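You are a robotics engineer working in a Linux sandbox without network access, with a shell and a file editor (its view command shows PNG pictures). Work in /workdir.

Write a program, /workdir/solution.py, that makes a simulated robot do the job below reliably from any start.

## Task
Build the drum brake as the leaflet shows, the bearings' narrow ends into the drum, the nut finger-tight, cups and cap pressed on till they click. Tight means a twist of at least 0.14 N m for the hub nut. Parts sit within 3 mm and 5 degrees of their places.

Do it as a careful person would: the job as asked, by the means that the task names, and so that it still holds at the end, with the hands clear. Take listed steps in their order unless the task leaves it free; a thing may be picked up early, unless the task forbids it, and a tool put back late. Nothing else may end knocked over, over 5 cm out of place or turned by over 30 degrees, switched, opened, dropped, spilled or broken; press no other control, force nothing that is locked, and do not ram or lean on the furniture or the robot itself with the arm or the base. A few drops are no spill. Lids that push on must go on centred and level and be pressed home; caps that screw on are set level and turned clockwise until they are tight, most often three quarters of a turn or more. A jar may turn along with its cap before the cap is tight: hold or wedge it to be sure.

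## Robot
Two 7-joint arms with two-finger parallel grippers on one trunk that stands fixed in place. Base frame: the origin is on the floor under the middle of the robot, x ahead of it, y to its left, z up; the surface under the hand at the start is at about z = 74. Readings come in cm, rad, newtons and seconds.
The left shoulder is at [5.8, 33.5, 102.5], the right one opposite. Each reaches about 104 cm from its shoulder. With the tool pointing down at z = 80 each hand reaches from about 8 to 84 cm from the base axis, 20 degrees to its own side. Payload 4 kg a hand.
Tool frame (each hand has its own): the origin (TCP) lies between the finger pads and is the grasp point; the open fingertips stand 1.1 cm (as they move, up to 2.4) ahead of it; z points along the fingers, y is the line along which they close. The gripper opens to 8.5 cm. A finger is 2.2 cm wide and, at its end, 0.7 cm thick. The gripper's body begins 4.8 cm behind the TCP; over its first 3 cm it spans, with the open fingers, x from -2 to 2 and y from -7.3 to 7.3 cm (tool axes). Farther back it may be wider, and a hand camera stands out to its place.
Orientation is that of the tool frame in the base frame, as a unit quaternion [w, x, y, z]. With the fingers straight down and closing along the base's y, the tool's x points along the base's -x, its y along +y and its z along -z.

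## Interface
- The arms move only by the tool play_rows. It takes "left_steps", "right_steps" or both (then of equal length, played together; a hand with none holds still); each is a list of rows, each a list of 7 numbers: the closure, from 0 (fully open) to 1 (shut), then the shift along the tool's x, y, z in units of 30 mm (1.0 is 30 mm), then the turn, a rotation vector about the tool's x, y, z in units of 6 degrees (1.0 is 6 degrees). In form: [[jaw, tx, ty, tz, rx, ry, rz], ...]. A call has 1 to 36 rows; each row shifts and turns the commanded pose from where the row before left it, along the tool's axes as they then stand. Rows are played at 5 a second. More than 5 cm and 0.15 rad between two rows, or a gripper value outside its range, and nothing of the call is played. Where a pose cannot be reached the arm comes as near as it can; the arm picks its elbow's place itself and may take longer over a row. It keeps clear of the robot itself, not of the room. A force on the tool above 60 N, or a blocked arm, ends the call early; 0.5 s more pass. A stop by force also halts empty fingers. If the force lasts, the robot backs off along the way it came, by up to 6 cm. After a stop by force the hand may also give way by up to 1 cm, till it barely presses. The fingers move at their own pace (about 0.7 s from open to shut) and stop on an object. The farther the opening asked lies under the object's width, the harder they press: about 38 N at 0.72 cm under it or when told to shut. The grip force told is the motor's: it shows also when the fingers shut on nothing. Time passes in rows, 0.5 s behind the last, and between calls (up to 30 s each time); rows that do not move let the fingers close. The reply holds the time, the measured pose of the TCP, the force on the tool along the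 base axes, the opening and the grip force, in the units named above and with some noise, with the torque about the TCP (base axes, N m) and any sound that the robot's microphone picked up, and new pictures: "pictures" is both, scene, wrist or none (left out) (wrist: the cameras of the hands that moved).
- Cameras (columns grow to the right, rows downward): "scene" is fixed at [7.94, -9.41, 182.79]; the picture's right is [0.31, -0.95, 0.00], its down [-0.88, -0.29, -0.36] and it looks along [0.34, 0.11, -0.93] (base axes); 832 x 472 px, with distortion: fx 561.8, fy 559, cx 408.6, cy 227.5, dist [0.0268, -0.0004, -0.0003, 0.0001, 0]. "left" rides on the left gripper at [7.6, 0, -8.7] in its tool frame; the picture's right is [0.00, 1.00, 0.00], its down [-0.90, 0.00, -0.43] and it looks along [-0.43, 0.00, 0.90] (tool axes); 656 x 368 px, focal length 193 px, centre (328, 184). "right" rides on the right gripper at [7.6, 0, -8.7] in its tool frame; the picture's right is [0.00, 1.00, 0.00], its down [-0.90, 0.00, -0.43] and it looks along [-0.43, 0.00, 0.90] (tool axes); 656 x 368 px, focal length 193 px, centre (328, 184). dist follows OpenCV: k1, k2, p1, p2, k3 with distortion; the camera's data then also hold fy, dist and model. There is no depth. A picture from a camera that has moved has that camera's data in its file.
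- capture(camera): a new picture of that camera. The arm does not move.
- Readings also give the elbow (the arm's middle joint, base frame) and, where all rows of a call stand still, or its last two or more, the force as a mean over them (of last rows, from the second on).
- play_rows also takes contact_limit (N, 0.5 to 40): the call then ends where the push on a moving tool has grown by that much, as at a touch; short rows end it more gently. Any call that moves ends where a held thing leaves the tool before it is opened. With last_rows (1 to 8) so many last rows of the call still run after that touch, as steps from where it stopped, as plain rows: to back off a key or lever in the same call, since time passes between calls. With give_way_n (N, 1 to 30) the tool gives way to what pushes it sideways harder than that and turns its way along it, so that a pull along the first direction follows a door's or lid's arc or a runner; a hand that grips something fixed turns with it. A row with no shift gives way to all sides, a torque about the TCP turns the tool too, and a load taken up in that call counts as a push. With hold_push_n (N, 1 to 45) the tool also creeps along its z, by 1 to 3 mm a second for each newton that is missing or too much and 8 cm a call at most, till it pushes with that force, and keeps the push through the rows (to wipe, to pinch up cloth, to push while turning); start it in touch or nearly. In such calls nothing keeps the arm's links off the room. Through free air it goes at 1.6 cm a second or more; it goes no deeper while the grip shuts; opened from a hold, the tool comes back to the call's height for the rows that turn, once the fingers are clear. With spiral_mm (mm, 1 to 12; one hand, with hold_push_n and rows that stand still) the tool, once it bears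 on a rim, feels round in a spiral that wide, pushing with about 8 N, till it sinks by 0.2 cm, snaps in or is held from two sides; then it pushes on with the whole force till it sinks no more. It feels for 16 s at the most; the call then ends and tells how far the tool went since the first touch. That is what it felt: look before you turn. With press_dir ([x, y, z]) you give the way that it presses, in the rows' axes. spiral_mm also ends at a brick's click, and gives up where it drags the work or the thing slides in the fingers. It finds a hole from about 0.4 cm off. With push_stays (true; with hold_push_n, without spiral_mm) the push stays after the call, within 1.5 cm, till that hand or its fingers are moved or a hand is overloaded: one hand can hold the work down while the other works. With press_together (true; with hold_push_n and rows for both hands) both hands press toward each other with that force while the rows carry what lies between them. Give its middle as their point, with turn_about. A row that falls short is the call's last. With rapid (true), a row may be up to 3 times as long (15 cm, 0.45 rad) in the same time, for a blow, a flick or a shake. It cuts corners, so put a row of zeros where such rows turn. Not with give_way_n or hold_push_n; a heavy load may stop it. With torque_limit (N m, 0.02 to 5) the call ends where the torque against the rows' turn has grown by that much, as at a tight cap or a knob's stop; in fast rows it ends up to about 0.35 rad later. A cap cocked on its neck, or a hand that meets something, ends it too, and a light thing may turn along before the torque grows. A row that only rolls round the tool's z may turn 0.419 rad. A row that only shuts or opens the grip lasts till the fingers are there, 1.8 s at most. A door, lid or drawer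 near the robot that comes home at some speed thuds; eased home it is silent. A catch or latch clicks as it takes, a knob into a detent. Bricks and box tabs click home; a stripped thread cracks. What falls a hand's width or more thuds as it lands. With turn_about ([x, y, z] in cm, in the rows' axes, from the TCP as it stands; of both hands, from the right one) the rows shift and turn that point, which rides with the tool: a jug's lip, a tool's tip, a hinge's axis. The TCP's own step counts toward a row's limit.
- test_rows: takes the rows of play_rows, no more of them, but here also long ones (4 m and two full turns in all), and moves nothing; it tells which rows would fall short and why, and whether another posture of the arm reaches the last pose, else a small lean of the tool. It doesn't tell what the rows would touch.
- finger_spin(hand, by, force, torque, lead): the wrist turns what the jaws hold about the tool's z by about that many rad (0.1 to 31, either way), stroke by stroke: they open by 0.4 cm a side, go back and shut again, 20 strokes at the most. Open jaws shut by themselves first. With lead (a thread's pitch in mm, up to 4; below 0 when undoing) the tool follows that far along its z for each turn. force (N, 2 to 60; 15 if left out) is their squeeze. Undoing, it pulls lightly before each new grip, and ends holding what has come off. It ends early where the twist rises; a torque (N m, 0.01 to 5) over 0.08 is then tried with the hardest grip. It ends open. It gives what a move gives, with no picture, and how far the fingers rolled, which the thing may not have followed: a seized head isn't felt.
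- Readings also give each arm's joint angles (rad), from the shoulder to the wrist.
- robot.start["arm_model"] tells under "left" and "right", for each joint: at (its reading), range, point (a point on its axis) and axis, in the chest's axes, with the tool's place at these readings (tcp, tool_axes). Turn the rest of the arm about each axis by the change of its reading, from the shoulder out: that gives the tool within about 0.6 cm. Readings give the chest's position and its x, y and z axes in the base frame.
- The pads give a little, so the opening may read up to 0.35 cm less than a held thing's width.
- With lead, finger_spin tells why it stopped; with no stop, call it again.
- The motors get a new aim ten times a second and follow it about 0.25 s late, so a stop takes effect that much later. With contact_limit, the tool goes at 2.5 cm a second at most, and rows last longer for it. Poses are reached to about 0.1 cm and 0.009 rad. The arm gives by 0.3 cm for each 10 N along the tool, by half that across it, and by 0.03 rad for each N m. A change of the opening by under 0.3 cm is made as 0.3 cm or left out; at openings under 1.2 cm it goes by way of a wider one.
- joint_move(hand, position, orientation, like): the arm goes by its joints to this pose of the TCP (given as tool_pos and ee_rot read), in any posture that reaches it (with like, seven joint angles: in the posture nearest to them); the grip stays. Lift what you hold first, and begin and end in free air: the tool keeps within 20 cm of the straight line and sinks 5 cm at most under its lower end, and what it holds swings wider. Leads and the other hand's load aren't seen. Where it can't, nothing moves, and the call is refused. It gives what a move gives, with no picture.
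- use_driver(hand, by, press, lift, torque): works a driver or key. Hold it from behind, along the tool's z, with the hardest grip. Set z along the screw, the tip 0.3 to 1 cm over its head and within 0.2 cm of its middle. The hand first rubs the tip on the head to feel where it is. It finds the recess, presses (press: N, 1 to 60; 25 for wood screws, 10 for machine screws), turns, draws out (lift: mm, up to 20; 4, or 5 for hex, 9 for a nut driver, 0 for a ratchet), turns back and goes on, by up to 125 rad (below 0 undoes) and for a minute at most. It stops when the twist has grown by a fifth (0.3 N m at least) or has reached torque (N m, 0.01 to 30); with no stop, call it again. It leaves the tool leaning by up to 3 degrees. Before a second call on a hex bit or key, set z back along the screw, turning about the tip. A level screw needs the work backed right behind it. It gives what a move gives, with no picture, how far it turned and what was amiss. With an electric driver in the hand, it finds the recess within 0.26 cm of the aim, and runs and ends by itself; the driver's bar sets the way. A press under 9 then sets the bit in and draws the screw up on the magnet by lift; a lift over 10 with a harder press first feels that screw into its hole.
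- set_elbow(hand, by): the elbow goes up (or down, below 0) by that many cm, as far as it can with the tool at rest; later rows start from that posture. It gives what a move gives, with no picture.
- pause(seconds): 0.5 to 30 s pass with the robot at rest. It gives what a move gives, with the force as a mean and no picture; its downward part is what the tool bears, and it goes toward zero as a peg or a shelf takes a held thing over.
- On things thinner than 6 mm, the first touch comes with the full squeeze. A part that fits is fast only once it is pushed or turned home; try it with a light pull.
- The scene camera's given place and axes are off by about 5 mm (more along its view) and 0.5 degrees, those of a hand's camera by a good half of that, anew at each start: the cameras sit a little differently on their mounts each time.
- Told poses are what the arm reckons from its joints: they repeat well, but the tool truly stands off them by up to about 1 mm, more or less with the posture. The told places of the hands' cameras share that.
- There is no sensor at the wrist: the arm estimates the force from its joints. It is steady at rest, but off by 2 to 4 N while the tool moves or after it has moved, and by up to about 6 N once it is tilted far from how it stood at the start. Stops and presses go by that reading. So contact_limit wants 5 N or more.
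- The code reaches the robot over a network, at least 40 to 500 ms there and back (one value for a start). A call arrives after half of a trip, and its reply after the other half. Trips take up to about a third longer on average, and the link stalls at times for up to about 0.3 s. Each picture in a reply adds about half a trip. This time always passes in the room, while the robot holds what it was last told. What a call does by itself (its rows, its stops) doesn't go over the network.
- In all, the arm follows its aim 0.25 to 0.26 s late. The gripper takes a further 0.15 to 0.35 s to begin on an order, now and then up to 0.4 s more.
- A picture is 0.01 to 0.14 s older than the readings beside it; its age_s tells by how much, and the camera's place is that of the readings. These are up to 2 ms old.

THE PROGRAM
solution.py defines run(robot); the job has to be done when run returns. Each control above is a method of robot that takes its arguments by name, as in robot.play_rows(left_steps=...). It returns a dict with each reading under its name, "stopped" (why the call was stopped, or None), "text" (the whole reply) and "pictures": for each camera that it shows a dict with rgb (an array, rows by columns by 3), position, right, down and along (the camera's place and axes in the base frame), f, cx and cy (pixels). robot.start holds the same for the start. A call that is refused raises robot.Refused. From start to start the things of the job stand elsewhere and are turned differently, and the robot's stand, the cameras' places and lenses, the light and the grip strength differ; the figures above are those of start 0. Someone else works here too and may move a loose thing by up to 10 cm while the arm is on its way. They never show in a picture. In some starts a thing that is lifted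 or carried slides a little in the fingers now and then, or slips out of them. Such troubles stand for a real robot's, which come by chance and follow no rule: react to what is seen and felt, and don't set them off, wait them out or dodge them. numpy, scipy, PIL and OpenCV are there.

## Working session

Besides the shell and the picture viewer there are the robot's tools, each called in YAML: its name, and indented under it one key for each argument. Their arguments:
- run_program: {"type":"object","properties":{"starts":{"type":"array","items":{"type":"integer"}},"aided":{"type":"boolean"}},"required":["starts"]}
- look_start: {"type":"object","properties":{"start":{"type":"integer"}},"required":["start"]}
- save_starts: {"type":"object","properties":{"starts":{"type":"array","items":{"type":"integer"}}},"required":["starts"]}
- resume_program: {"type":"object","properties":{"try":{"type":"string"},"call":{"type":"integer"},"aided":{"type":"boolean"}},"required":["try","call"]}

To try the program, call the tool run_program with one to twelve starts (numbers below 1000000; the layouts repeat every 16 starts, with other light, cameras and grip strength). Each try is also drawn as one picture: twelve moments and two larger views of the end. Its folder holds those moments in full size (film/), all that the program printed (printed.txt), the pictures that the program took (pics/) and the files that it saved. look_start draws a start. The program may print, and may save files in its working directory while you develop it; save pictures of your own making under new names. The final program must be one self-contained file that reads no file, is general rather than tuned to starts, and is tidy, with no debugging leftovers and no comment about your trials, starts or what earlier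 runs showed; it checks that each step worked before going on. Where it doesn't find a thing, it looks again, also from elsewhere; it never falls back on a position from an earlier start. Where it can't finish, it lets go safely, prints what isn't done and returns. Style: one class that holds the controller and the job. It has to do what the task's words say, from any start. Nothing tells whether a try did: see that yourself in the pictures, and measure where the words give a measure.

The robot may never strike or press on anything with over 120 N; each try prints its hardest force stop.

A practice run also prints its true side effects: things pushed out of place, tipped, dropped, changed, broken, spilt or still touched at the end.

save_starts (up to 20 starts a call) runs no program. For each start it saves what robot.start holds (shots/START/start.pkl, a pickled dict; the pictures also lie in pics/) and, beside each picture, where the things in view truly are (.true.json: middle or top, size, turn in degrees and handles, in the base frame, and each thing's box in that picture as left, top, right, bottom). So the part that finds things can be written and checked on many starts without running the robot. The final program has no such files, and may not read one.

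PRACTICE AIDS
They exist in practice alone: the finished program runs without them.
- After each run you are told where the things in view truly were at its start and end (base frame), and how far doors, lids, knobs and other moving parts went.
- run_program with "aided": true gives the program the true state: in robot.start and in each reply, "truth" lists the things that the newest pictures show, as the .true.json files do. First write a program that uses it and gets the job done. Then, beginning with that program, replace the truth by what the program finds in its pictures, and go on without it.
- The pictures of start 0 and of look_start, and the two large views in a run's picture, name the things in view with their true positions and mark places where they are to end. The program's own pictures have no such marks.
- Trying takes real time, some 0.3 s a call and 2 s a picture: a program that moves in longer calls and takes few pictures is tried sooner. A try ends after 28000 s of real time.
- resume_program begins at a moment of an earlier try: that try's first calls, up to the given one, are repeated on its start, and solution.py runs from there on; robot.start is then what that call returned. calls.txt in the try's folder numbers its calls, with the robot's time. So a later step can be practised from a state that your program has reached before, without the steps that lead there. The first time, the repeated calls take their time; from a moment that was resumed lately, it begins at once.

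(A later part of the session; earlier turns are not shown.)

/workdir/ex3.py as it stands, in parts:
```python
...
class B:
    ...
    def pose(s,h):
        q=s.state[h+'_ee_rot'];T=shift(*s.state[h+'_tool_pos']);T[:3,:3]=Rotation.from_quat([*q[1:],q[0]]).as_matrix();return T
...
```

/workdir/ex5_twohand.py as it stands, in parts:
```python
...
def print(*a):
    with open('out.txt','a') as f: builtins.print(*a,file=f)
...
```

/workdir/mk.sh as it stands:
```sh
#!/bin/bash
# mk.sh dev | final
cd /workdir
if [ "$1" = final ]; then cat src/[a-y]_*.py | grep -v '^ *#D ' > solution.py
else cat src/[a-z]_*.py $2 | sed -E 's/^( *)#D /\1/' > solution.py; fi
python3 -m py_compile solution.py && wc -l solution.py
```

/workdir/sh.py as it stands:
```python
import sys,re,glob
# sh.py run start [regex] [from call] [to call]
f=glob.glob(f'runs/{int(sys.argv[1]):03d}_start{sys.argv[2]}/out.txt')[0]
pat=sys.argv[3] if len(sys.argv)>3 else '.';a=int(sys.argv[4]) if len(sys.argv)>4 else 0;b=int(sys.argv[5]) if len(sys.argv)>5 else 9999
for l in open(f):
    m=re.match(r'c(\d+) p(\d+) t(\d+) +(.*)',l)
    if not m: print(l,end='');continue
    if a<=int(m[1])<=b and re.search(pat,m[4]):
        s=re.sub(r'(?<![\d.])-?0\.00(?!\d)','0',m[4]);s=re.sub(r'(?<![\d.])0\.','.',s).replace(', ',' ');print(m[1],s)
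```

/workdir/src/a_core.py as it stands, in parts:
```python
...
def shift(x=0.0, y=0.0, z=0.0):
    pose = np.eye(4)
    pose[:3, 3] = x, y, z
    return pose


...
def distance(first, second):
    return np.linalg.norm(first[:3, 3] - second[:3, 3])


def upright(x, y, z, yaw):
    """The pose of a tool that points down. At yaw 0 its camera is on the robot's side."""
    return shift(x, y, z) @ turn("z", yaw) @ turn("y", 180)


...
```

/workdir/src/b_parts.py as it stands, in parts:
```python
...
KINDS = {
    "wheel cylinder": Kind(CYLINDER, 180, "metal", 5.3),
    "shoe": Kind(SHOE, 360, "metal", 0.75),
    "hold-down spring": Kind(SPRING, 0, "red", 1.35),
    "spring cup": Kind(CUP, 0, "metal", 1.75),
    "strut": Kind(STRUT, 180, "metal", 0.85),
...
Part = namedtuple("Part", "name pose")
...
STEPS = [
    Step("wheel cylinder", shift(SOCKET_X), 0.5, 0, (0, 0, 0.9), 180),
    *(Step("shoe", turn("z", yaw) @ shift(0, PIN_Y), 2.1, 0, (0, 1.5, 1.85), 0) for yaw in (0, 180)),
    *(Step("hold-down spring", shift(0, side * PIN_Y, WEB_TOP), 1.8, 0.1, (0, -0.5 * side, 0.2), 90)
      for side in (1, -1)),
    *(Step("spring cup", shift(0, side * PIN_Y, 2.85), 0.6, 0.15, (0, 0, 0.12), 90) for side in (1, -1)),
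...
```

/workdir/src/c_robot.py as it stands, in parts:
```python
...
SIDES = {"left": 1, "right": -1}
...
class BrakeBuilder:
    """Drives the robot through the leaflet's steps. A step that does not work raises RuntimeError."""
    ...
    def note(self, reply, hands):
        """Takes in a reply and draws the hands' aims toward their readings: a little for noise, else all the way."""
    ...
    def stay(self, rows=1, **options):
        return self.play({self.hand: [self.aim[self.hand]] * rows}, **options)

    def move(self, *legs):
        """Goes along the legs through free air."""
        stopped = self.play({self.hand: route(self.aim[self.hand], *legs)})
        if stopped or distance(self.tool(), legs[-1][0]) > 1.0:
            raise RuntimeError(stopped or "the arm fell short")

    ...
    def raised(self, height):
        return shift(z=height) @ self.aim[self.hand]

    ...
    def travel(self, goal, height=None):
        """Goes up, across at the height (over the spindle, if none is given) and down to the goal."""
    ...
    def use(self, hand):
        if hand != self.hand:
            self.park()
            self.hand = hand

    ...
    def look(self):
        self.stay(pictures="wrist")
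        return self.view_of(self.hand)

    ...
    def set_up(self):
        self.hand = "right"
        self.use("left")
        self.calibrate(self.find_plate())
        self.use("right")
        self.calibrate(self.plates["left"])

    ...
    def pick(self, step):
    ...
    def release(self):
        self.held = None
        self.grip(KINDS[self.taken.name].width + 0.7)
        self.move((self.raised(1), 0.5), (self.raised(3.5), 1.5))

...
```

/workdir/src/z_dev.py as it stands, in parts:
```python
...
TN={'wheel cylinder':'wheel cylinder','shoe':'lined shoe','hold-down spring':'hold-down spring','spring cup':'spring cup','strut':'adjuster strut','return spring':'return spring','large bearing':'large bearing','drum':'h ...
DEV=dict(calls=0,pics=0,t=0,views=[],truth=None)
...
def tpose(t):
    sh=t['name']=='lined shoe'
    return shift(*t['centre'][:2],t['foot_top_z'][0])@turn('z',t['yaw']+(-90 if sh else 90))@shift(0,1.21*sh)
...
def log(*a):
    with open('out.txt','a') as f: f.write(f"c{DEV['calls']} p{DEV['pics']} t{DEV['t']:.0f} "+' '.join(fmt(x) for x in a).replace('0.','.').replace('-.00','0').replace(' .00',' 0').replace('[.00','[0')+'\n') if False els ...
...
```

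run_program:
  starts: [0,1,4,5,6,7,8,9]
  aided: true

```text
start 0: the program ran to its end; ended at 1083 s after 495 calls; force stops 0; side effects: none; picture: runs/017_start0/film.png
truly, at the start (base frame, cm): wheel cylinder middle [39.5, -9.4, 75.8], turned -76.0 degrees; lined shoe middle [54.0, 18.6, 75.5], turned 86.0 degrees; hold-down spring middle [39.8, 8.1, 74.5], turned -81.0 degrees; lined shoe middle [51.7, 31.3, 75.5], turned 73.0 degrees; hold-down spring middle [34.3, 6.8, 74.5], turned -65.0 degrees; adjuster strut middle [32.0, 27.8, 74.8], turned -109.0 degrees; return spring middle [39.4, 19.0, 74.6], turned -86.0 degrees; large bearing middle [33.4, -22.0, 74.7], turned -86.0 degrees; hub drum middle [55.9, -21.2, 77.3], turned -87.0 degrees; small bearing middle [40.6, -24.5, 74.6], turned -88.0 degrees; thrust washer middle [41.4, -38.0, 75.3], turned -117.0 degrees; spring cup middle [43.0, -2.0, 74.4], turned -60.0 degrees; spring cup middle [39.9, -15.6, 74.4], turned -88.0 degrees; hub nut middle [34.8, -32.0, 74.6], turned -75.0 degrees; grease cap middle [52.3, -41.2, 75.9], turned -101.0 degrees; washer rest middle [41.4, -38.0, 74.6], turned -117.0 degrees
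truly, at the end (base frame, cm): large bearing middle [54.0, 3.0, 80.9], turned -45.0 degrees; hub drum middle [54.2, 3.0, 82.6], turned -90.0 degrees; small bearing middle [54.0, 3.0, 85.2], turned 139.0 degrees; thrust washer middle [47.7, 1.2, 83.7], turned 166.0 degrees; hub nut middle [54.0, 3.0, 86.9], turned -90.0 degrees; grease cap middle [54.2, 3.0, 87.1], turned -71.0 degrees; washer rest middle [41.4, -38.0, 74.6], turned -117.0 degrees

start 1: the program ran to its end; ended at 1115 s after 453 calls; force stops 0; side effects: none; picture: runs/017_start1/film.png
truly, at the start (base frame, cm): wheel cylinder middle [30.6, -11.4, 75.8], turned -92.0 degrees; lined shoe middle [50.7, 18.7, 75.5], turned 121.0 degrees; hold-down spring middle [40.1, 17.2, 74.5], turned -85.0 degrees; lined shoe middle [67.6, 31.9, 75.5], turned 78.0 degrees; hold-down spring middle [42.6, 7.7, 74.5], turned -122.0 degrees; adjuster strut middle [33.5, 20.4, 74.8], turned -83.0 degrees; return spring middle [47.3, 35.6, 74.6], turned -90.0 degrees; large bearing middle [33.8, -21.2, 74.7], turned -98.0 degrees; hub drum middle [49.9, -17.3, 77.3], turned -98.0 degrees; small bearing middle [35.1, -29.4, 74.6], turned -86.0 degrees; thrust washer middle [50.2, -36.0, 75.3], turned -89.0 degrees; spring cup middle [39.0, 7.0, 74.4], turned -86.0 degrees; spring cup middle [37.3, 0.9, 74.4], turned -123.0 degrees; hub nut middle [45.0, -35.0, 74.6], turned -125.0 degrees; grease cap middle [60.7, -40.5, 75.9], turned -61.0 degrees; washer rest middle [50.2, -36.0, 74.6], turned -89.0 degrees
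truly, at the end (base frame, cm): hub drum middle [54.0, 3.0, 82.6], turned -90.0 degrees; grease cap middle [54.0, 3.0, 87.1], turned -31.0 degrees; washer rest middle [50.2, -36.0, 74.6], turned -89.0 degrees

start 4: the program ran to its end; ended at 921 s after 401 calls; force stops 0; side effects: none; picture: runs/017_start4/film.png
truly, at the start (base frame, cm): wheel cylinder middle [37.1, -10.3, 75.8], turned -93.0 degrees; lined shoe middle [51.8, 18.6, 75.5], turned 102.0 degrees; hold-down spring middle [38.0, 2.5, 74.5], turned -75.0 degrees; lined shoe middle [59.5, 32.7, 75.5], turned 90.0 degrees; hold-down spring middle [41.0, 8.7, 74.5], turned -112.0 degrees; adjuster strut middle [34.0, 23.6, 74.8], turned -72.0 degrees; return spring middle [39.9, 26.2, 74.6], turned -98.0 degrees; large bearing middle [37.8, -20.2, 74.7], turned -104.0 degrees; hub drum middle [57.3, -16.7, 77.3], turned -77.0 degrees; small bearing middle [38.2, -27.7, 74.6], turned -117.0 degrees; thrust washer middle [45.8, -37.9, 75.3], turned -123.0 degrees; spring cup middle [39.1, -1.6, 74.4], turned -105.0 degrees; spring cup middle [33.0, -2.7, 74.4], turned -103.0 degrees; hub nut middle [45.7, -31.6, 74.6], turned -70.0 degrees; grease cap middle [64.2, -37.5, 75.9], turned -94.0 degrees; washer rest middle [45.8, -37.9, 74.6], turned -123.0 degrees
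truly, at the end (base frame, cm): hub drum middle [54.2, 3.0, 82.6], turned -90.0 degrees; small bearing middle [54.0, 3.0, 85.2], turned 104.0 degrees; thrust washer middle [50.2, -15.3, 74.1], turned -54.0 degrees; hub nut middle [45.7, -31.6, 74.6], turned -70.0 degrees; grease cap middle [64.2, -37.5, 75.9], turned -94.0 degrees; washer rest middle [45.8, -37.9, 74.6], turned -123.0 degrees; leaflet middle [84.7, -5.9, 87.3], turned -103.0 degrees

start 5: the program ran to its end; ended at 325 s after 160 calls; force stops 0; side effects: none; picture: runs/017_start5/film.png
truly, at the start (base frame, cm): wheel cylinder middle [42.4, -19.0, 75.8], turned -128.0 degrees; lined shoe middle [54.2, 19.4, 75.5], turned 80.0 degrees; hold-down spring middle [38.5, 11.4, 74.5], turned -108.0 degrees; lined shoe middle [68.4, 31.7, 75.5], turned 67.0 degrees; hold-down spring middle [43.6, -2.2, 74.5], turned -71.0 degrees; adjuster strut middle [34.1, 31.6, 74.8], turned -70.0 degrees; return spring middle [52.0, 33.6, 74.6], turned -56.0 degrees; large bearing middle [44.4, -29.8, 74.7], turned -87.0 degrees; hub drum middle [58.9, -18.4, 77.3], turned -91.0 degrees; small bearing middle [35.2, -25.1, 74.6], turned -74.0 degrees; thrust washer middle [56.2, -44.0, 75.3], turned -118.0 degrees; spring cup middle [31.9, -0.6, 74.4], turned -107.0 degrees; spring cup middle [38.1, 6.1, 74.4], turned -56.0 degrees; hub nut middle [45.2, -39.1, 74.6], turned -83.0 degrees; grease cap middle [54.5, -36.4, 75.9], turned -110.0 degrees
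truly, at the end (base frame, cm): wheel cylinder middle [60.4, 3.0, 80.8], turned 90.0 degrees; lined shoe middle [54.0, 8.9, 80.5], turned 90.0 degrees; lined shoe middle [54.1, -2.9, 80.5], turned -89.0 degrees; hold-down spring middle [43.6, -2.2, 74.5], turned -71.0 degrees; adjuster strut middle [34.1, 31.6, 74.8], turned -70.0 degrees; return spring middle [52.0, 33.6, 74.6], turned -56.0 degrees; large bearing middle [44.4, -29.8, 74.7], turned -87.0 degrees; hub drum middle [58.9, -18.4, 77.3], turned -91.0 degrees; small bearing middle [35.2, -25.1, 74.6], turned -74.0 degrees; thrust washer middle [56.2, -44.0, 75.3], turned -118.0 degrees; spring cup middle [31.9, -0.6, 74.4], turned -107.0 degrees; spring cup middle [38.1, 6.1, 74.4], turned -56.0 degrees; hub nut middle [45.2, -39.1, 74.6], turned -83.0 degrees; grease cap middle [54.5, -36.4, 75.9], turned -110.0 degrees; washer rest middle [56.2, -44.0, 74.6], turned -118.0 degrees; leaflet middle [86.7, -4.3, 87.3], turned -101.0 degrees

start 6: the program ran to its end; ended at 944 s after 393 calls; force stops 0; side effects: none; picture: runs/017_start6/film.png
truly, at the start (base frame, cm): wheel cylinder middle [33.8, -11.6, 75.8], turned -82.0 degrees; lined shoe middle [57.4, 18.0, 75.5], turned 68.0 degrees; hold-down spring middle [34.2, 15.0, 74.5], turned -70.0 degrees; lined shoe middle [62.7, 33.3, 75.5], turned 75.0 degrees; hold-down spring middle [36.6, -5.0, 74.5], turned -65.0 degrees; adjuster strut middle [44.0, 26.8, 74.8], turned -85.0 degrees; return spring middle [36.6, 24.7, 74.6], turned -62.0 degrees; large bearing middle [39.8, -14.2, 74.7], turned -90.0 degrees; hub drum middle [54.9, -22.1, 77.3], turned -96.0 degrees; small bearing middle [38.1, -22.4, 74.6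], turned -96.0 degrees; thrust washer middle [47.9, -42.2, 75.3], turned -93.0 degrees; spring cup middle [41.1, 0.7, 74.4], turned -124.0 degrees; spring cup middle [30.5, 7.3, 74.4], turned -90.0 degrees; hub nut middle [31.5, -36.2, 74.6], turned -64.0 degrees; grease cap middle [58.2, -38.1, 75.9], turned -56.0 degrees
truly, at the end (base frame, cm): large bearing middle [54.0, 3.0, 80.9], turned -45.0 degrees; hub drum middle [54.0, 3.0, 82.6], turned -90.0 degrees; small bearing middle [54.0, 3.0, 85.2], turned 134.0 degrees; hub nut middle [54.0, 3.0, 86.9], turned -30.0 degrees; grease cap middle [54.0, 3.0, 87.1], turned -26.0 degrees; washer rest middle [47.9, -42.2, 74.6], turned -93.0 degrees

start 7: the program ran to its end; ended at 415 s after 204 calls; force stops 0; side effects: none; picture: runs/017_start7/film.png
truly, at the start (base frame, cm): wheel cylinder middle [32.5, -12.6, 75.8], turned -122.0 degrees; lined shoe middle [56.8, 17.1, 75.5], turned 87.0 degrees; hold-down spring middle [33.6, 15.5, 74.5], turned -120.0 degrees; lined shoe middle [51.4, 28.1, 75.5], turned 80.0 degrees; hold-down spring middle [29.9, 9.7, 74.5], turned -107.0 degrees; adjuster strut middle [33.2, 31.7, 74.8], turned -63.0 degrees; return spring middle [40.6, 28.1, 74.6], turned -90.0 degrees; large bearing middle [35.1, -22.2, 74.7], turned -73.0 degrees; hub drum middle [51.5, -21.3, 77.3], turned -101.0 degrees; small bearing middle [34.1, -30.0, 74.6], turned -88.0 degrees; thrust washer middle [42.2, -39.3, 75.3], turned -113.0 degrees; spring cup middle [47.8, -7.4, 74.4], turned -106.0 degrees; spring cup middle [38.4, 0.5, 74.4], turned -127.0 degrees; hub nut middle [33.4, -39.9, 74.6], turned -85.0 degrees; grease cap middle [55.5, -39.3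, 75.9], turned -85.0 degrees; washer rest middle [42.2, -39.3, 74.6], turned -113.0 degrees
truly, at the end (base frame, cm): wheel cylinder middle [60.4, 3.0, 80.8], turned 90.0 degrees; lined shoe middle [54.1, -2.7, 80.5], turned -90.0 degrees; hold-down spring middle [54.0, -4.1, 81.3], turned -121.0 degrees; lined shoe middle [54.0, 8.8, 80.5], turned 90.0 degrees; hold-down spring middle [53.9, 10.0, 81.3], turned 163.0 degrees; adjuster strut middle [33.2, 31.7, 74.8], turned -63.0 degrees; return spring middle [40.6, 28.1, 74.6], turned -90.0 degrees; large bearing middle [35.1, -22.2, 74.7], turned -73.0 degrees; hub drum middle [51.5, -21.3, 77.3], turned -101.0 degrees; small bearing middle [34.1, -30.0, 74.6], turned -88.0 degrees; spring cup middle [47.8, -7.4, 74.4], turned -106.0 degrees; spring cup middle [54.0, 10.0, 82.3], turned -87.0 degrees; leaflet middle [83.4, 0.7, 87.3], turned -110.0 degrees

start 8: the program ran to its end; ended at 894 s after 392 calls; force stops 0; side effects: none; picture: runs/017_start8/film.png
truly, at the start (base frame, cm): wheel cylinder middle [31.6, -10.9, 75.8], turned -70.0 degrees; lined shoe middle [56.4, 19.0, 75.5], turned 69.0 degrees; hold-down spring middle [41.6, 19.0, 74.5], turned -82.0 degrees; lined shoe middle [57.1, 35.0, 75.5], turned 106.0 degrees; hold-down spring middle [30.5, 11.0, 74.5], turned -66.0 degrees; adjuster strut middle [33.1, 26.9, 74.8], turned -81.0 degrees; return spring middle [44.2, 34.5, 74.6], turned -88.0 degrees; large bearing middle [38.2, -11.9, 74.7], turned -70.0 degrees; hub drum middle [56.9, -19.8, 77.3], turned -114.0 degrees; small bearing middle [36.4, -23.1, 74.6], turned -91.0 degrees; thrust washer middle [42.1, -40.1, 75.3], turned -107.0 degrees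; spring cup middle [30.4, 4.1, 74.4], turned -119.0 degrees; spring cup middle [34.7, -0.2, 74.4], turned -91.0 degrees; hub nut middle [40.5, -33.8, 74.6], turned -128.0 degrees; grease cap middle [57.2, -40.5, 75.9], turned -99.0 degrees
truly, at the end (base frame, cm): large bearing middle [54.0, 3.0, 80.9], turned -15.0 degrees; hub drum middle [54.0, 3.0, 82.6], turned -90.0 degrees; small bearing middle [54.0, 3.0, 85.2], turned 130.0 degrees; thrust washer middle [54.0, 3.0, 86.0], turned 0.0 degrees; hub nut middle [54.0, 3.0, 86.9], turned -150.0 degrees; grease cap middle [54.0, 3.0, 87.1], turned -69.0 degrees; washer rest middle [42.1, -40.1, 74.6], turned -107.0 degrees

start 9: the program ran to its end; ended at 358 s after 189 calls; force stops 0; side effects: none; picture: runs/017_start9/film.png
truly, at the start (base frame, cm): wheel cylinder middle [40.1, -13.0, 75.8], turned -82.0 degrees; lined shoe middle [51.1, 18.5, 75.5], turned 75.0 degrees; hold-down spring middle [37.4, 11.5, 74.5], turned -79.0 degrees; lined shoe middle [55.5, 33.1, 75.5], turned 111.0 degrees; hold-down spring middle [38.9, 7.6, 74.5], turned -114.0 degrees; adjuster strut middle [43.6, 36.7, 74.8], turned -92.0 degrees; return spring middle [33.1, 21.8, 74.6], turned -71.0 degrees; large bearing middle [36.0, -20.1, 74.7], turned -82.0 degrees; hub drum middle [57.8, -23.2, 77.3], turned -87.0 degrees; small bearing middle [35.7, -29.3, 74.6], turned -87.0 degrees; thrust washer middle [55.4, -38.1, 75.3], turned -79.0 degrees; spring cup middle [29.8, 3.3, 74.4], turned -88.0 degrees; spring cup middle [40.4, 1.1, 74.4], turned -57.0 degrees; hub nut middle [40.0, -40.6, 74.6], turned -103.0 degrees; grease cap middle [67.5, -38.5, 75.9], turned -90.0 degrees
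truly, at the end (base frame, cm): wheel cylinder middle [60.4, 3.0, 80.8], turned 90.0 degrees; lined shoe middle [54.0, 8.8, 80.5], turned 90.0 degrees; hold-down spring middle [54.0, -4.1, 81.3], turned -80.0 degrees; lined shoe middle [54.0, -2.9, 80.5], turned -89.0 degrees; adjuster strut middle [43.6, 36.7, 74.8], turned -92.0 degrees; return spring middle [33.1, 21.8, 74.6], turned -71.0 degrees; large bearing middle [36.0, -20.1, 74.7], turned -82.0 degrees; hub drum middle [57.8, -23.2, 77.3], turned -87.0 degrees; small bearing middle [35.7, -29.3, 74.6], turned -87.0 degrees; thrust washer middle [55.4, -38.1, 75.3], turned -79.0 degrees; spring cup middle [54.0, 10.0, 82.3], turned -88.0 degrees; spring cup middle [43.3, 5.4, 74.4], turned -64.0 degrees; hub nut middle [40.0, -40.6, 74.6], turned -103.0 degrees; grease cap middle [67.5, -38.5, 75.9], turned -90.0 degrees; washer rest middle [55.4, -38.1, 74.6], turned -79.0 degrees; leaflet middle [79.1, 14.7, 87.3], turned -80.0 degrees
```

```bash
cd /workdir; cat > sm.py <<'E'
import sys,re,glob
# one line a start: steps with their setbacks
for d in sorted(glob.glob(f'runs/{int(sys.argv[1]):03d}_*'),key=lambda d:int(d.split('start')[1])):
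    o=[];step='';last=None
    for l in open(d+'/out.txt'):
        m=re.match(r'c(\d+) p(\d+) t(\d+) +(.*)',l)
        if not m: o.append(l.strip()[-70:]);continue
        t=m[4]
        if t.startswith('STEP'): step=t[5:-2];continue
        e=t[8:40] if t.startswith('SETBACK') else 'thud' if 'thud' in t else 'spiral' if t.startswith('spiral') else t[7:] if t.startswith('SURVEY') and '[]' not in t else t if t.startswith('NOTE') else None
        if e: o.append((f'\n   {step}: ' if step!=last else '')+f'{m[1]} {e};');last=step
    print(d,'last:',step,*o)
E
python3 sm.py 17
```

```text
runs/017_start0 last: cap 
   wheel cylinder: 33 missing [wheel cylinder]; 
   shoe: 71 it slipped out of the fingers; 111 it slipped out of the fingers; 125 it is no longer where it was;
runs/017_start1 last: cap 
   strut: 184 it is no longer where it was; 206 it slipped out of the fingers; 
   small bearing: 335 it slipped out of the fingers;
runs/017_start4 last: washer 
   wheel cylinder: 36 it is no longer where it was; 47 missing [hold-down spring spring cup]; 
   shoe: 99 spiral; 
   washer: 357 thud; 357 it slipped out of the fingers; 371 it is no longer where it was; 385 it is no longer where it was; 401 it is no longer where it was;
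runs/017_start5 last: hold-down spring 
   hold-down spring: 92 the arm fell short; 94 the arm fell short; 105 missing [spring cup]; 127 the arm fell short; 129 the arm fell short; 145 the fingers met something on the; 160 the arm fell short;
runs/017_start6 last: cap
runs/017_start7 last: spring cup 
   spring cup: 158 it is no longer where it was; 174 it is no longer where it was; 188 it is no longer where it was; 204 it is no longer where it was;
runs/017_start8 last: cap
runs/017_start9 last: spring cup 
   spring cup: 158 it is not between the fingers; 173 the arm fell short; 175 the arm fell short; 189 it is no longer where it was;
```

```bash
cd /workdir && X='^(?!STEP|plate|SURV|press)'; python3 sh.py 17 0 "$X" 66 128 | grep -v -E "grasp|aligned|gripped|down" | cut -c1-170; echo; python3 sh.py 17 0 | grep -A12 "STEP washer" | tail -8; echo S4; python3 sh.py 17 4 "$X" 94 104 | cut -c1-170; python3 sh.py 17 4 "$X" 354 371| cut -c1-170; echo S5; python3 sh.py 17 5 "$X" 88 145 | grep -E "grasp|SET|>>|insp"; echo S7; python3 sh.py 17 7 "$X" 155 204 | grep -E "grasp|insp"; echo S9; python3 sh.py 17 9 "$X" 152 189
```

```text
70 hold [.77 .73 .66 .38 .37] [-.02 0 .03 .06 .14 -.38] at [54.17 20.45 74.94] F[1.40 -1.30 -2.10] gap .77 TRUE [54.0 19.2] foot 75.0 yaw 86.0 tilt 0
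71 >> [stopped in row 6 (left hand): the held thing left the tool; the commanded pose is now the measured one]
71 SETBACK it slipped out of the fingers
85 inspect .79 [54.31 23.90 -2.31] moved [.02 -.06 -.30] TRUE [54.2 22.6] foot 74.0 yaw 88.0 tilt 0
92 hold [.76 .73 .65 .37 .37] [.02 .06 .03 -.18 .21 .29] at [54.28 24.46 74.96] F[1.40 -2.60 -1.80] gap .77 TRUE [54.2 23.2] foot 75.0 yaw 88.0 tilt 0
94 hold [.76 .71 .66 .38 .36] [0 .01 .04 .07 -.02 -.08] at [54.08 10.06 82.33] F[1.90 -2.70 -1.10] gap .77 TRUE [54.0 8.8] foot 82.3 yaw 90.0 tilt 1
96 lowered [-.01 .04 1.06 .01 -.26 -.42] F[.70 -.20 1.90] gap .77
97 in TRUE [54.0 8.9] foot 80.0 yaw 90.0 tilt 0
101 RESULT .80 [.04 .07 -.02 .06 0 .42] TRUE [54.0 8.9] foot 79.0 yaw 91.0 tilt 0
103 inspect .80 [52.09 32.56 -17.19] moved [.04 -.13 .12] TRUE [51.7 31.3] foot 74.0 yaw 73.0 tilt 0
110 hold [.77 .73 .66 .38 .36] [-.03 .01 .02 .11 .34 -.35] at [52.11 33.18 74.92] F[1.20 .30 -2.50] gap .77 TRUE [51.7 32.0] foot 74.9 yaw 73.0 tilt 0
111 >> [stopped in row 5 (left hand): the held thing left the tool; the commanded pose is now the measured one]
111 SETBACK it slipped out of the fingers
125 inspect .01 [52.57 34.66 -19.02] moved [.19 -.98 -1.55] TRUE [52.7 43.1] foot 74.0 yaw 77.0 tilt 0
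125 SETBACK it is no longer where it was

434 gripped F[.80 -.70 .20] gap 3.43
436 hold [.85 .88 .86 .12 .11] [-.02 .07 .01 .17 -.17 0] at [41.20 -38.54 76.13] F[.50 -.90 -.10] gap 3.43 TRUE [41.3 -38.6] foot 76.2 yaw -116.0 tilt 0
438 hold [.63 -.12 .24 .25 .25] [.30 0 .05 -.02 -1.19 0] at [54.24 3.11 89.24] F[.70 -.20 1.20] gap 3.41 TRUE [54.0 3.1] foot 89.6 yaw .0 tilt 1
438 plate .59 [-.10 0 .03 0 0 0]
439 aligned [.02 .05 2.78 .03 -.29 .22]
440 lowered [.08 .06 1.90 .03 -.06 .22] F[-.40 -.70 .50] gap 3.41
441 in TRUE [53.6 3.0] foot 88.1 yaw .0 tilt 1
445 RESULT .28 [-.03 .04 -.08 -.53 .25 0] TRUE [53.1 2.7] foot 85.4 yaw -36.0 tilt 69
S4
94 hold [.72 .71 .37 .35 .39] [0 .01 0 -.01 .28 .91] at [59.82 34.49 74.99] F[1.20 .30 -.50] gap .77 TRUE [59.7 33.3] foot 75.0 yaw 91.0 tilt 0
96 hold [.60 .59 .55 .49 .31] [-.02 .01 -.09 .17 .06 -.45] at [54.24 -4.04 82.07] F[-.60 -1.00 -1.40] gap .77 TRUE [54.6 -2.8] foot 81.9 yaw -88.0 tilt 0
97 aligned [.07 .03 2.48 -.19 -.12 .08]
98 lowered [.03 .05 2.35 -.19 -.12 .08] F[0 -1.10 1.30] gap .77
99 >> [the left tool went since the first touch: [-.36 -.11 -1.58] stopped in row 5 (left hand): it sank and bears again or is held from two sides; the commanded pose is 
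99 spiral [.25 .03 .77 -1.78 1.61 -.51] F[1.80 -1.40 1.40] gap .77
100 in TRUE [54.0 -2.9] foot 79.2 yaw -87.0 tilt 5
104 RESULT .79 [.13 .01 .05 .09 .43 .02] TRUE [54.0 -2.8] foot 79.0 yaw -90.0 tilt 0
104 grasp cost .19 yaw 160.00
354 gripped F[-.60 -1.40 -.10] gap 3.41
356 hold [.81 .83 .31 .06 .08] [0 .01 0 .19 .13 0] at [45.57 -38.65 76.15] F[-.40 -.30 -1.50] gap 3.41 TRUE [45.7 -38.4] foot 76.2 yaw -123.0 tilt 0
357 >> [heard: thud stopped in row 18 (right hand): the held thing left the tool; the commanded pose is now the measured one]
357 SETBACK it slipped out of the fingers
369 grasp cost .78 yaw -123.06
371 inspect .37 [45.70 -38.06 -32.39] moved [.14 -.11 90.67] TRUE [50.2 -15.3] foot 74.0 yaw -54.0 tilt 0
371 SETBACK it is no longer where it was
S5
89 grasp cost 114.40 yaw 140.00
91 inspect .60 [43.65 -2.21 50.00] moved [-.10 .01 0] TRUE [43.6 -2.2] foot 74.0 yaw -71.0 tilt 0
91 grasp cost 114.00 yaw 140.00
92 SETBACK the arm fell short
94 SETBACK the arm fell short
106 grasp cost .05 yaw 50.00
108 inspect .69 [38.52 11.37 -40.00] moved [.02 .07 0] TRUE [38.5 11.4] foot 74.0 yaw -108.0 tilt 0
108 grasp cost 0 yaw 50.00
124 grasp cost 114.00 yaw 90.00
126 inspect .75 [43.61 -2.19 0] moved [-.02 -.08 0] TRUE [43.6 -2.2] foot 74.0 yaw -71.0 tilt 0
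126 grasp cost 114.00 yaw 90.00
127 SETBACK the arm fell short
129 SETBACK the arm fell short
141 grasp cost 114.05 yaw 40.00
143 inspect .70 [43.60 -2.20 -50.00] moved [.12 0 0] TRUE [43.6 -2.2] foot 74.0 yaw -71.0 tilt 0
143 grasp cost 114.00 yaw 40.00
145 SETBACK the fingers met something on their way down
S7
156 inspect .78 [47.86 -7.45 50.00] moved [-.10 -.08 0] TRUE [47.8 -7.4] foot 74.0 yaw -106.0 tilt 0
156 grasp cost 17.80 yaw -120.00
158 inspect 0 [47.86 -7.45 -30.00] moved [0 0 0] TRUE [47.8 -7.4] foot 74.0 yaw -106.0 tilt 0
170 grasp cost 114.05 yaw -50.00
172 inspect .78 [47.85 -7.45 40.00] moved [-.12 -.01 0] TRUE [47.8 -7.4] foot 74.0 yaw -106.0 tilt 0
172 grasp cost 17.70 yaw -120.00
174 inspect 0 [47.85 -7.45 -30.00] moved [0 0 0] TRUE [47.8 -7.4] foot 74.0 yaw -106.0 tilt 0
186 grasp cost 17.75 yaw -120.00
188 inspect 0 [47.76 -7.35 -30.00] moved [0 0 0] TRUE [47.8 -7.4] foot 74.0 yaw -106.0 tilt 0
200 grasp cost 114.05 yaw -50.00
202 inspect .78 [47.84 -7.44 40.00] moved [-.10 .02 0] TRUE [47.8 -7.4] foot 74.0 yaw -106.0 tilt 0
202 grasp cost 17.70 yaw -120.00
204 inspect 0 [47.84 -7.44 -30.00] moved [0 0 0] TRUE [47.8 -7.4] foot 74.0 yaw -106.0 tilt 0
S9
153 RESULT .72 [.03 -.01 .05 .84 .20 0] TRUE [54.0 10.0] foot 81.9 yaw -88.0 tilt 0
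153 grasp cost .70 yaw 20.00
155 inspect .82 [40.43 1.04 -70.00] moved [.08 0 0] TRUE [40.4 1.1] foot 74.0 yaw -57.0 tilt 0
155 grasp cost 0 yaw 20.00
158 down .01 [.10 -.04 0 0 0 0]
158 SETBACK it is not between the fingers
170 grasp cost 114.05 yaw 50.00
172 inspect .79 [43.31 5.39 -40.00] moved [-.03 -.05 0] TRUE [43.3 5.4] foot 74.0 yaw -64.0 tilt 0
172 grasp cost 114.00 yaw 50.00
173 SETBACK the arm fell short
175 SETBACK the arm fell short
187 grasp cost 4.15 yaw 60.00
189 inspect .19 [43.95 42.12 -30.00] moved [.05 -.13 0] TRUE [54.0 10.0] foot 81.9 yaw -88.0 tilt 0
189 SETBACK it is no longer where it was
189 END cpu 38.55
```

```bash
cd /workdir
python3 sh.py 17 1 '>>|inspect' 200 222 | cut -c1-120;  python3 sh.py 17 1 '>>|inspect' 325 350| cut -c1-120
cat > ex7.py <<'E'

def build(s):
    s.set_up();rng=np.random.default_rng(int(s.readings['time_s']*10))
    def truths():
        T={}
        for h in sorted(SIDES,key=lambda h:h!=s.hand):
            s.use(h);s.gap[h]=8.5;s.travel(upright(42,20*SIDES[h],104,0));s.look()
            for t in DEV['truth']: T[t['name'],tuple(t['centre'])]=t
        return list(T.values())
    for rep in range(3):
        T=truths();inv={v:k for k,v in TN.items()}
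        P=[Part(inv[t['name']],shift(z=.05)@tpose(t)) for t in T if t['name'] in inv and t['tilt']<5]
        for p in sorted(P,key=lambda p:p.pose[1,3]):
            if p.name in('drum','washer') or np.hypot(p.pose[0,3]-54,p.pose[1,3]-3)<13: continue
            step=[x for x in STEPS if x.name==p.name][0];s.loose=[p]+[q for q in P if q is not p]
            try:
                s.pick(step);s.move((s.raised(14),2.4));a=s.aim[s.hand];d=rng.uniform(0,6.28);v=2.4*np.array([np.cos(d),np.sin(d),0])
                s.move((shift(*-3*v)@a,2.5));l=(a[:3,:3].T@v/3).tolist();w=KINDS[p.name].width;s.held=None
                s.note(s.robot.play_rows(**{s.hand+'_steps':[[1-(s.gap[s.hand] if i<1 else w+2)/8.5,*l,0,0,0] for i in range(6)]}),[s.hand]);s.gap[s.hand]=8.5;how='let'
            except RuntimeError as e:
                how=str(e)[:12]
                if s.held is not None: s.release()
            s.stay(5);s.stay();s.travel(upright(*p.pose[:2,3],98,0));s.look()
            L=[t for t in DEV['truth'] if t['name']==TN[p.name] and all(distance(tpose(t),q.pose)>.3 for q in P if q is not p)]
            log('DROP',p.name,'|',how,[(t['tilt'],round(np.hypot(*(tpose(t)-p.pose)[:2,3]))) for t in L])
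BrakeBuilder.build=build
E
./mk.sh dev ex7.py
```

```text
206 >> [stopped in row 5 (left hand): the held thing left the tool; the commanded pose is now the measured one]
220 inspect .69 [35.64 12.13 5.34] moved [-.08 -.05 .01] TRUE [35.6 12.1] foot 74.0 yaw -85.0 tilt 0
327 inspect .71 [35.07 -29.44 140.00] moved [.02 -.02 0] TRUE [35.1 -29.4] foot 74.0 yaw -86.0 tilt 0
335 >> [stopped in row 7 (right hand): the held thing left the tool; the commanded pose is now the measured one]
349 inspect .58 [35.81 -29.02 -40.00] moved [.06 .01 0] TRUE [35.7 -29.0] foot 74.0 yaw -86.0 tilt 0
1181 solution.py
```

run_program:
  starts: [3,6,8,4]
  aided: true

```text
start 3: the program ran to its end; ended at 701 s after 425 calls; force stops 0; side effects: br cylinder was dropped, not set down; br shoe was dropped, not set down; br inner was dropped, not set down; br shoe was dropped, not set down; br outer was dropped, not set down; picture: runs/018_start3/film.png
truly, at the start (base frame, cm): wheel cylinder middle [41.4, -19.8, 75.8], turned -58.0 degrees; lined shoe middle [64.8, 21.0, 75.5], turned 83.0 degrees; hold-down spring middle [36.1, 2.7, 74.5], turned -81.0 degrees; lined shoe middle [52.6, 33.4, 75.5], turned 106.0 degrees; hold-down spring middle [31.9, -5.6, 74.5], turned -88.0 degrees; adjuster strut middle [35.0, 24.7, 74.8], turned -84.0 degrees; return spring middle [39.6, 16.0, 74.6], turned -97.0 degrees; large bearing middle [41.3, -28.5, 74.7], turned -103.0 degrees; hub drum middle [62.2, -20.5, 77.3], turned -85.0 degrees; small bearing middle [34.2, -26.5, 74.6], turned -90.0 degrees; thrust washer middle [50.7, -35.0, 75.3], turned -66.0 degrees; spring cup middle [39.3, -13.6, 74.4], turned -93.0 degrees; spring cup middle [43.9, -7.3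, 74.4], turned -66.0 degrees; hub nut middle [37.2, -34.5, 74.6], turned -117.0 degrees; grease cap middle [67.8, -37.4, 75.9], turned -83.0 degrees; washer rest middle [50.7, -35.0, 74.6], turned -66.0 degrees
truly, at the end (base frame, cm): wheel cylinder middle [34.2, -35.8, 75.2], turned -143.0 degrees; lined shoe middle [65.6, 31.6, 75.5], turned -71.0 degrees; hold-down spring middle [33.7, 4.2, 74.5], turned -108.0 degrees; lined shoe middle [52.3, 36.3, 77.0], turned 31.0 degrees; hold-down spring middle [32.0, -10.5, 74.5], turned 93.0 degrees; adjuster strut middle [31.1, 32.0, 74.8], turned -67.0 degrees; return spring middle [40.3, 27.5, 74.6], turned -93.0 degrees; large bearing middle [40.1, -34.7, 74.7], turned 66.0 degrees; hub drum middle [62.2, -20.5, 77.3], turned -85.0 degrees; small bearing middle [31.7, -26.7, 74.6], turned -89.0 degrees; thrust washer middle [52.1, -42.0, 74.1], turned -28.0 degrees; spring cup middle [33.2, -18.8, 74.8], turned 144.0 degrees; spring cup middle [37.7, -2.1, 74.4], turned 72.0 degrees; hub nut middle [38.1, -37.5, 75.2], turned -93.0 degrees; grease cap middle [65.0, -45.6, 75.9], turned 40.0 degrees; washer rest middle [50.7, -35.1, 74.6], turned -67.0 degrees

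start 6: the program ran to its end; ended at 421 s after 236 calls; force stops 0; side effects: br cylinder was dropped, not set down; br inner was dropped, not set down; br shoe was dropped, not set down; br outer was dropped, not set down; br shoe was dropped, not set down; picture: runs/018_start6/film.png
truly, at the start (base frame, cm): wheel cylinder middle [33.8, -11.6, 75.8], turned -82.0 degrees; lined shoe middle [57.4, 18.0, 75.5], turned 68.0 degrees; hold-down spring middle [34.2, 15.0, 74.5], turned -70.0 degrees; lined shoe middle [62.7, 33.3, 75.5], turned 75.0 degrees; hold-down spring middle [36.6, -5.0, 74.5], turned -65.0 degrees; adjuster strut middle [44.0, 26.8, 74.8], turned -85.0 degrees; return spring middle [36.6, 24.7, 74.6], turned -62.0 degrees; large bearing middle [39.8, -14.2, 74.7], turned -90.0 degrees; hub drum middle [54.9, -22.1, 77.3], turned -96.0 degrees; small bearing middle [38.1, -22.4, 74.6], turned -96.0 degrees; thrust washer middle [47.9, -42.2, 75.3], turned -93.0 degrees; spring cup middle [41.1, 0.7, 74.4], turned -124.0 degrees; spring cup middle [30.5, 7.3, 74.4], turned -90.0 degrees; hub nut middle [31.5, -36.2, 74.6], turned -64.0 degrees; grease cap middle [58.2, -38.1, 75.9], turned -56.0 degrees
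truly, at the end (base frame, cm):

start 8: the program ran to its end; ended at 706 s after 423 calls; force stops 0; side effects: br spring is still touched; br cap was dropped, not set down; br inner was dropped, not set down; br outer was dropped, not set down; br shoe was dropped, not set down; br shoe was dropped, not set down; picture: runs/018_start8/film.png
truly, at the start (base frame, cm): wheel cylinder middle [31.6, -10.9, 75.8], turned -70.0 degrees; lined shoe middle [56.4, 19.0, 75.5], turned 69.0 degrees; hold-down spring middle [41.6, 19.0, 74.5], turned -82.0 degrees; lined shoe middle [57.1, 35.0, 75.5], turned 106.0 degrees; hold-down spring middle [30.5, 11.0, 74.5], turned -66.0 degrees; adjuster strut middle [33.1, 26.9, 74.8], turned -81.0 degrees; return spring middle [44.2, 34.5, 74.6], turned -88.0 degrees; large bearing middle [38.2, -11.9, 74.7], turned -70.0 degrees; hub drum middle [56.9, -19.8, 77.3], turned -114.0 degrees; small bearing middle [36.4, -23.1, 74.6], turned -91.0 degrees; thrust washer middle [42.1, -40.1, 75.3], turned -107.0 degrees; spring cup middle [30.4, 4.1, 74.4], turned -119.0 degrees; spring cup middle [34.7, -0.2, 74.4], turned -91.0 degrees; hub nut middle [40.5, -33.8, 74.6], turned -128.0 degrees; grease cap middle [57.2, -40.5, 75.9], turned -99.0 degrees
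truly, at the end (base frame, cm): wheel cylinder middle [18.5, -3.3, 5.7], turned -72.0 degrees; lined shoe middle [58.5, 25.1, 77.0], turned 131.0 degrees; hold-down spring middle [41.5, 18.7, 74.7], turned 7.0 degrees; lined shoe middle [56.2, 46.4, 75.5], turned -91.0 degrees; adjuster strut middle [31.8, 34.3, 74.8], turned -81.0 degrees; return spring middle [44.4, 41.9, 74.6], turned -83.0 degrees; large bearing middle [39.5, -14.6, 75.7], turned -81.0 degrees; hub drum middle [56.9, -19.8, 77.3], turned -114.0 degrees; small bearing middle [41.5, -15.7, 74.6], turned -94.0 degrees; thrust washer middle [42.1, -40.1, 75.3], turned -107.0 degrees; spring cup middle [36.4, 0.8, 74.4], turned -178.0 degrees; hub nut middle [43.6, -30.1, 74.6], turned 166.0 degrees; grease cap middle [56.4, -32.4, 75.9], turned 117.0 degrees; washer rest middle [42.1, -40.1, 74.6], turned -107.0 degrees

start 4: the program ran to its end; ended at 792 s after 399 calls; force stops 0; side effects: br cap was dropped, not set down; br shoe was dropped, not set down; br cylinder was dropped, not set down; br outer was dropped, not set down; br inner was dropped, not set down; picture: runs/018_start4/film.png
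truly, at the start (base frame, cm): wheel cylinder middle [37.1, -10.3, 75.8], turned -93.0 degrees; lined shoe middle [51.8, 18.6, 75.5], turned 102.0 degrees; hold-down spring middle [38.0, 2.5, 74.5], turned -75.0 degrees; lined shoe middle [59.5, 32.7, 75.5], turned 90.0 degrees; hold-down spring middle [41.0, 8.7, 74.5], turned -112.0 degrees; adjuster strut middle [34.0, 23.6, 74.8], turned -72.0 degrees; return spring middle [39.9, 26.2, 74.6], turned -98.0 degrees; large bearing middle [37.8, -20.2, 74.7], turned -104.0 degrees; hub drum middle [57.3, -16.7, 77.3], turned -77.0 degrees; small bearing middle [38.2, -27.7, 74.6], turned -117.0 degrees; thrust washer middle [45.8, -37.9, 75.3], turned -123.0 degrees; spring cup middle [39.1, -1.6, 74.4], turned -105.0 degrees; spring cup middle [33.0, -2.7, 74.4], turned -103.0 degrees; hub nut middle [45.7, -31.6, 74.6], turned -70.0 degrees; grease cap middle [64.2, -37.5, 75.9], turned -94.0 degrees; washer rest middle [45.8, -37.9, 74.6], turned -123.0 degrees
truly, at the end (base frame, cm):
```

```bash
cd /workdir; cat runs/018_*/out.txt | grep -E "DROP" | sed -E 's/.*DROP //; s/let //; s/\[\[/(/; s/\]\]/)/' | awk -F'|' '{a[$1]=a[$1] $2} END{for(k in a) print k, a[k]}'; grep -h -A1 Error runs/018_*/out.txt
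```

```text
shoe   (165 8) (180 14] [90 3) it slipped o (0 7) (0 11] [180 10) it slipped o [] [] [] (90 6) []
cap   (180 9) (0 1) (90 1) it is no lon (0 7) (0 0) (180 8)
spring cup   (0 1) (0 9] [0 7) (90 7) (90 20] [180 3) (0 2) (0 1] [0 8) [] [] (0 2) [] (0 3) (180 18] [0 8) (180 26] [0 1) []
nut   (90 1) (90 3) (0 0) (0 6) (0 1) (0 1)
strut   (0 3) (83 5) (0 2) [] [] (0 2) [] (0 3)
hold-down spring   (180 5) (0 1] [180 14) (0 2] [180 15) (0 1] [180 15) (0 1) (0 6] [0 1) it is no lon [] [] the grip mis (0 0) [] (0 1) (90 0] [0 13) (90 13] [90 41)
large bearing   (0 0) (180 6) (0 1) [] (0 2) (0 1) []
return spring   (0 5) (0 3) (0 4) (103 4) [] [] (180 4)
wheel cylinder   (0 14) (85 16) (0 1) [] (0 2) (87 16)
small bearing   (0 2) (0 1) it slipped o (0 0) (0 1) (0 1) (0 2) it is no lon (0 9) (0 1) it is no lon []
```

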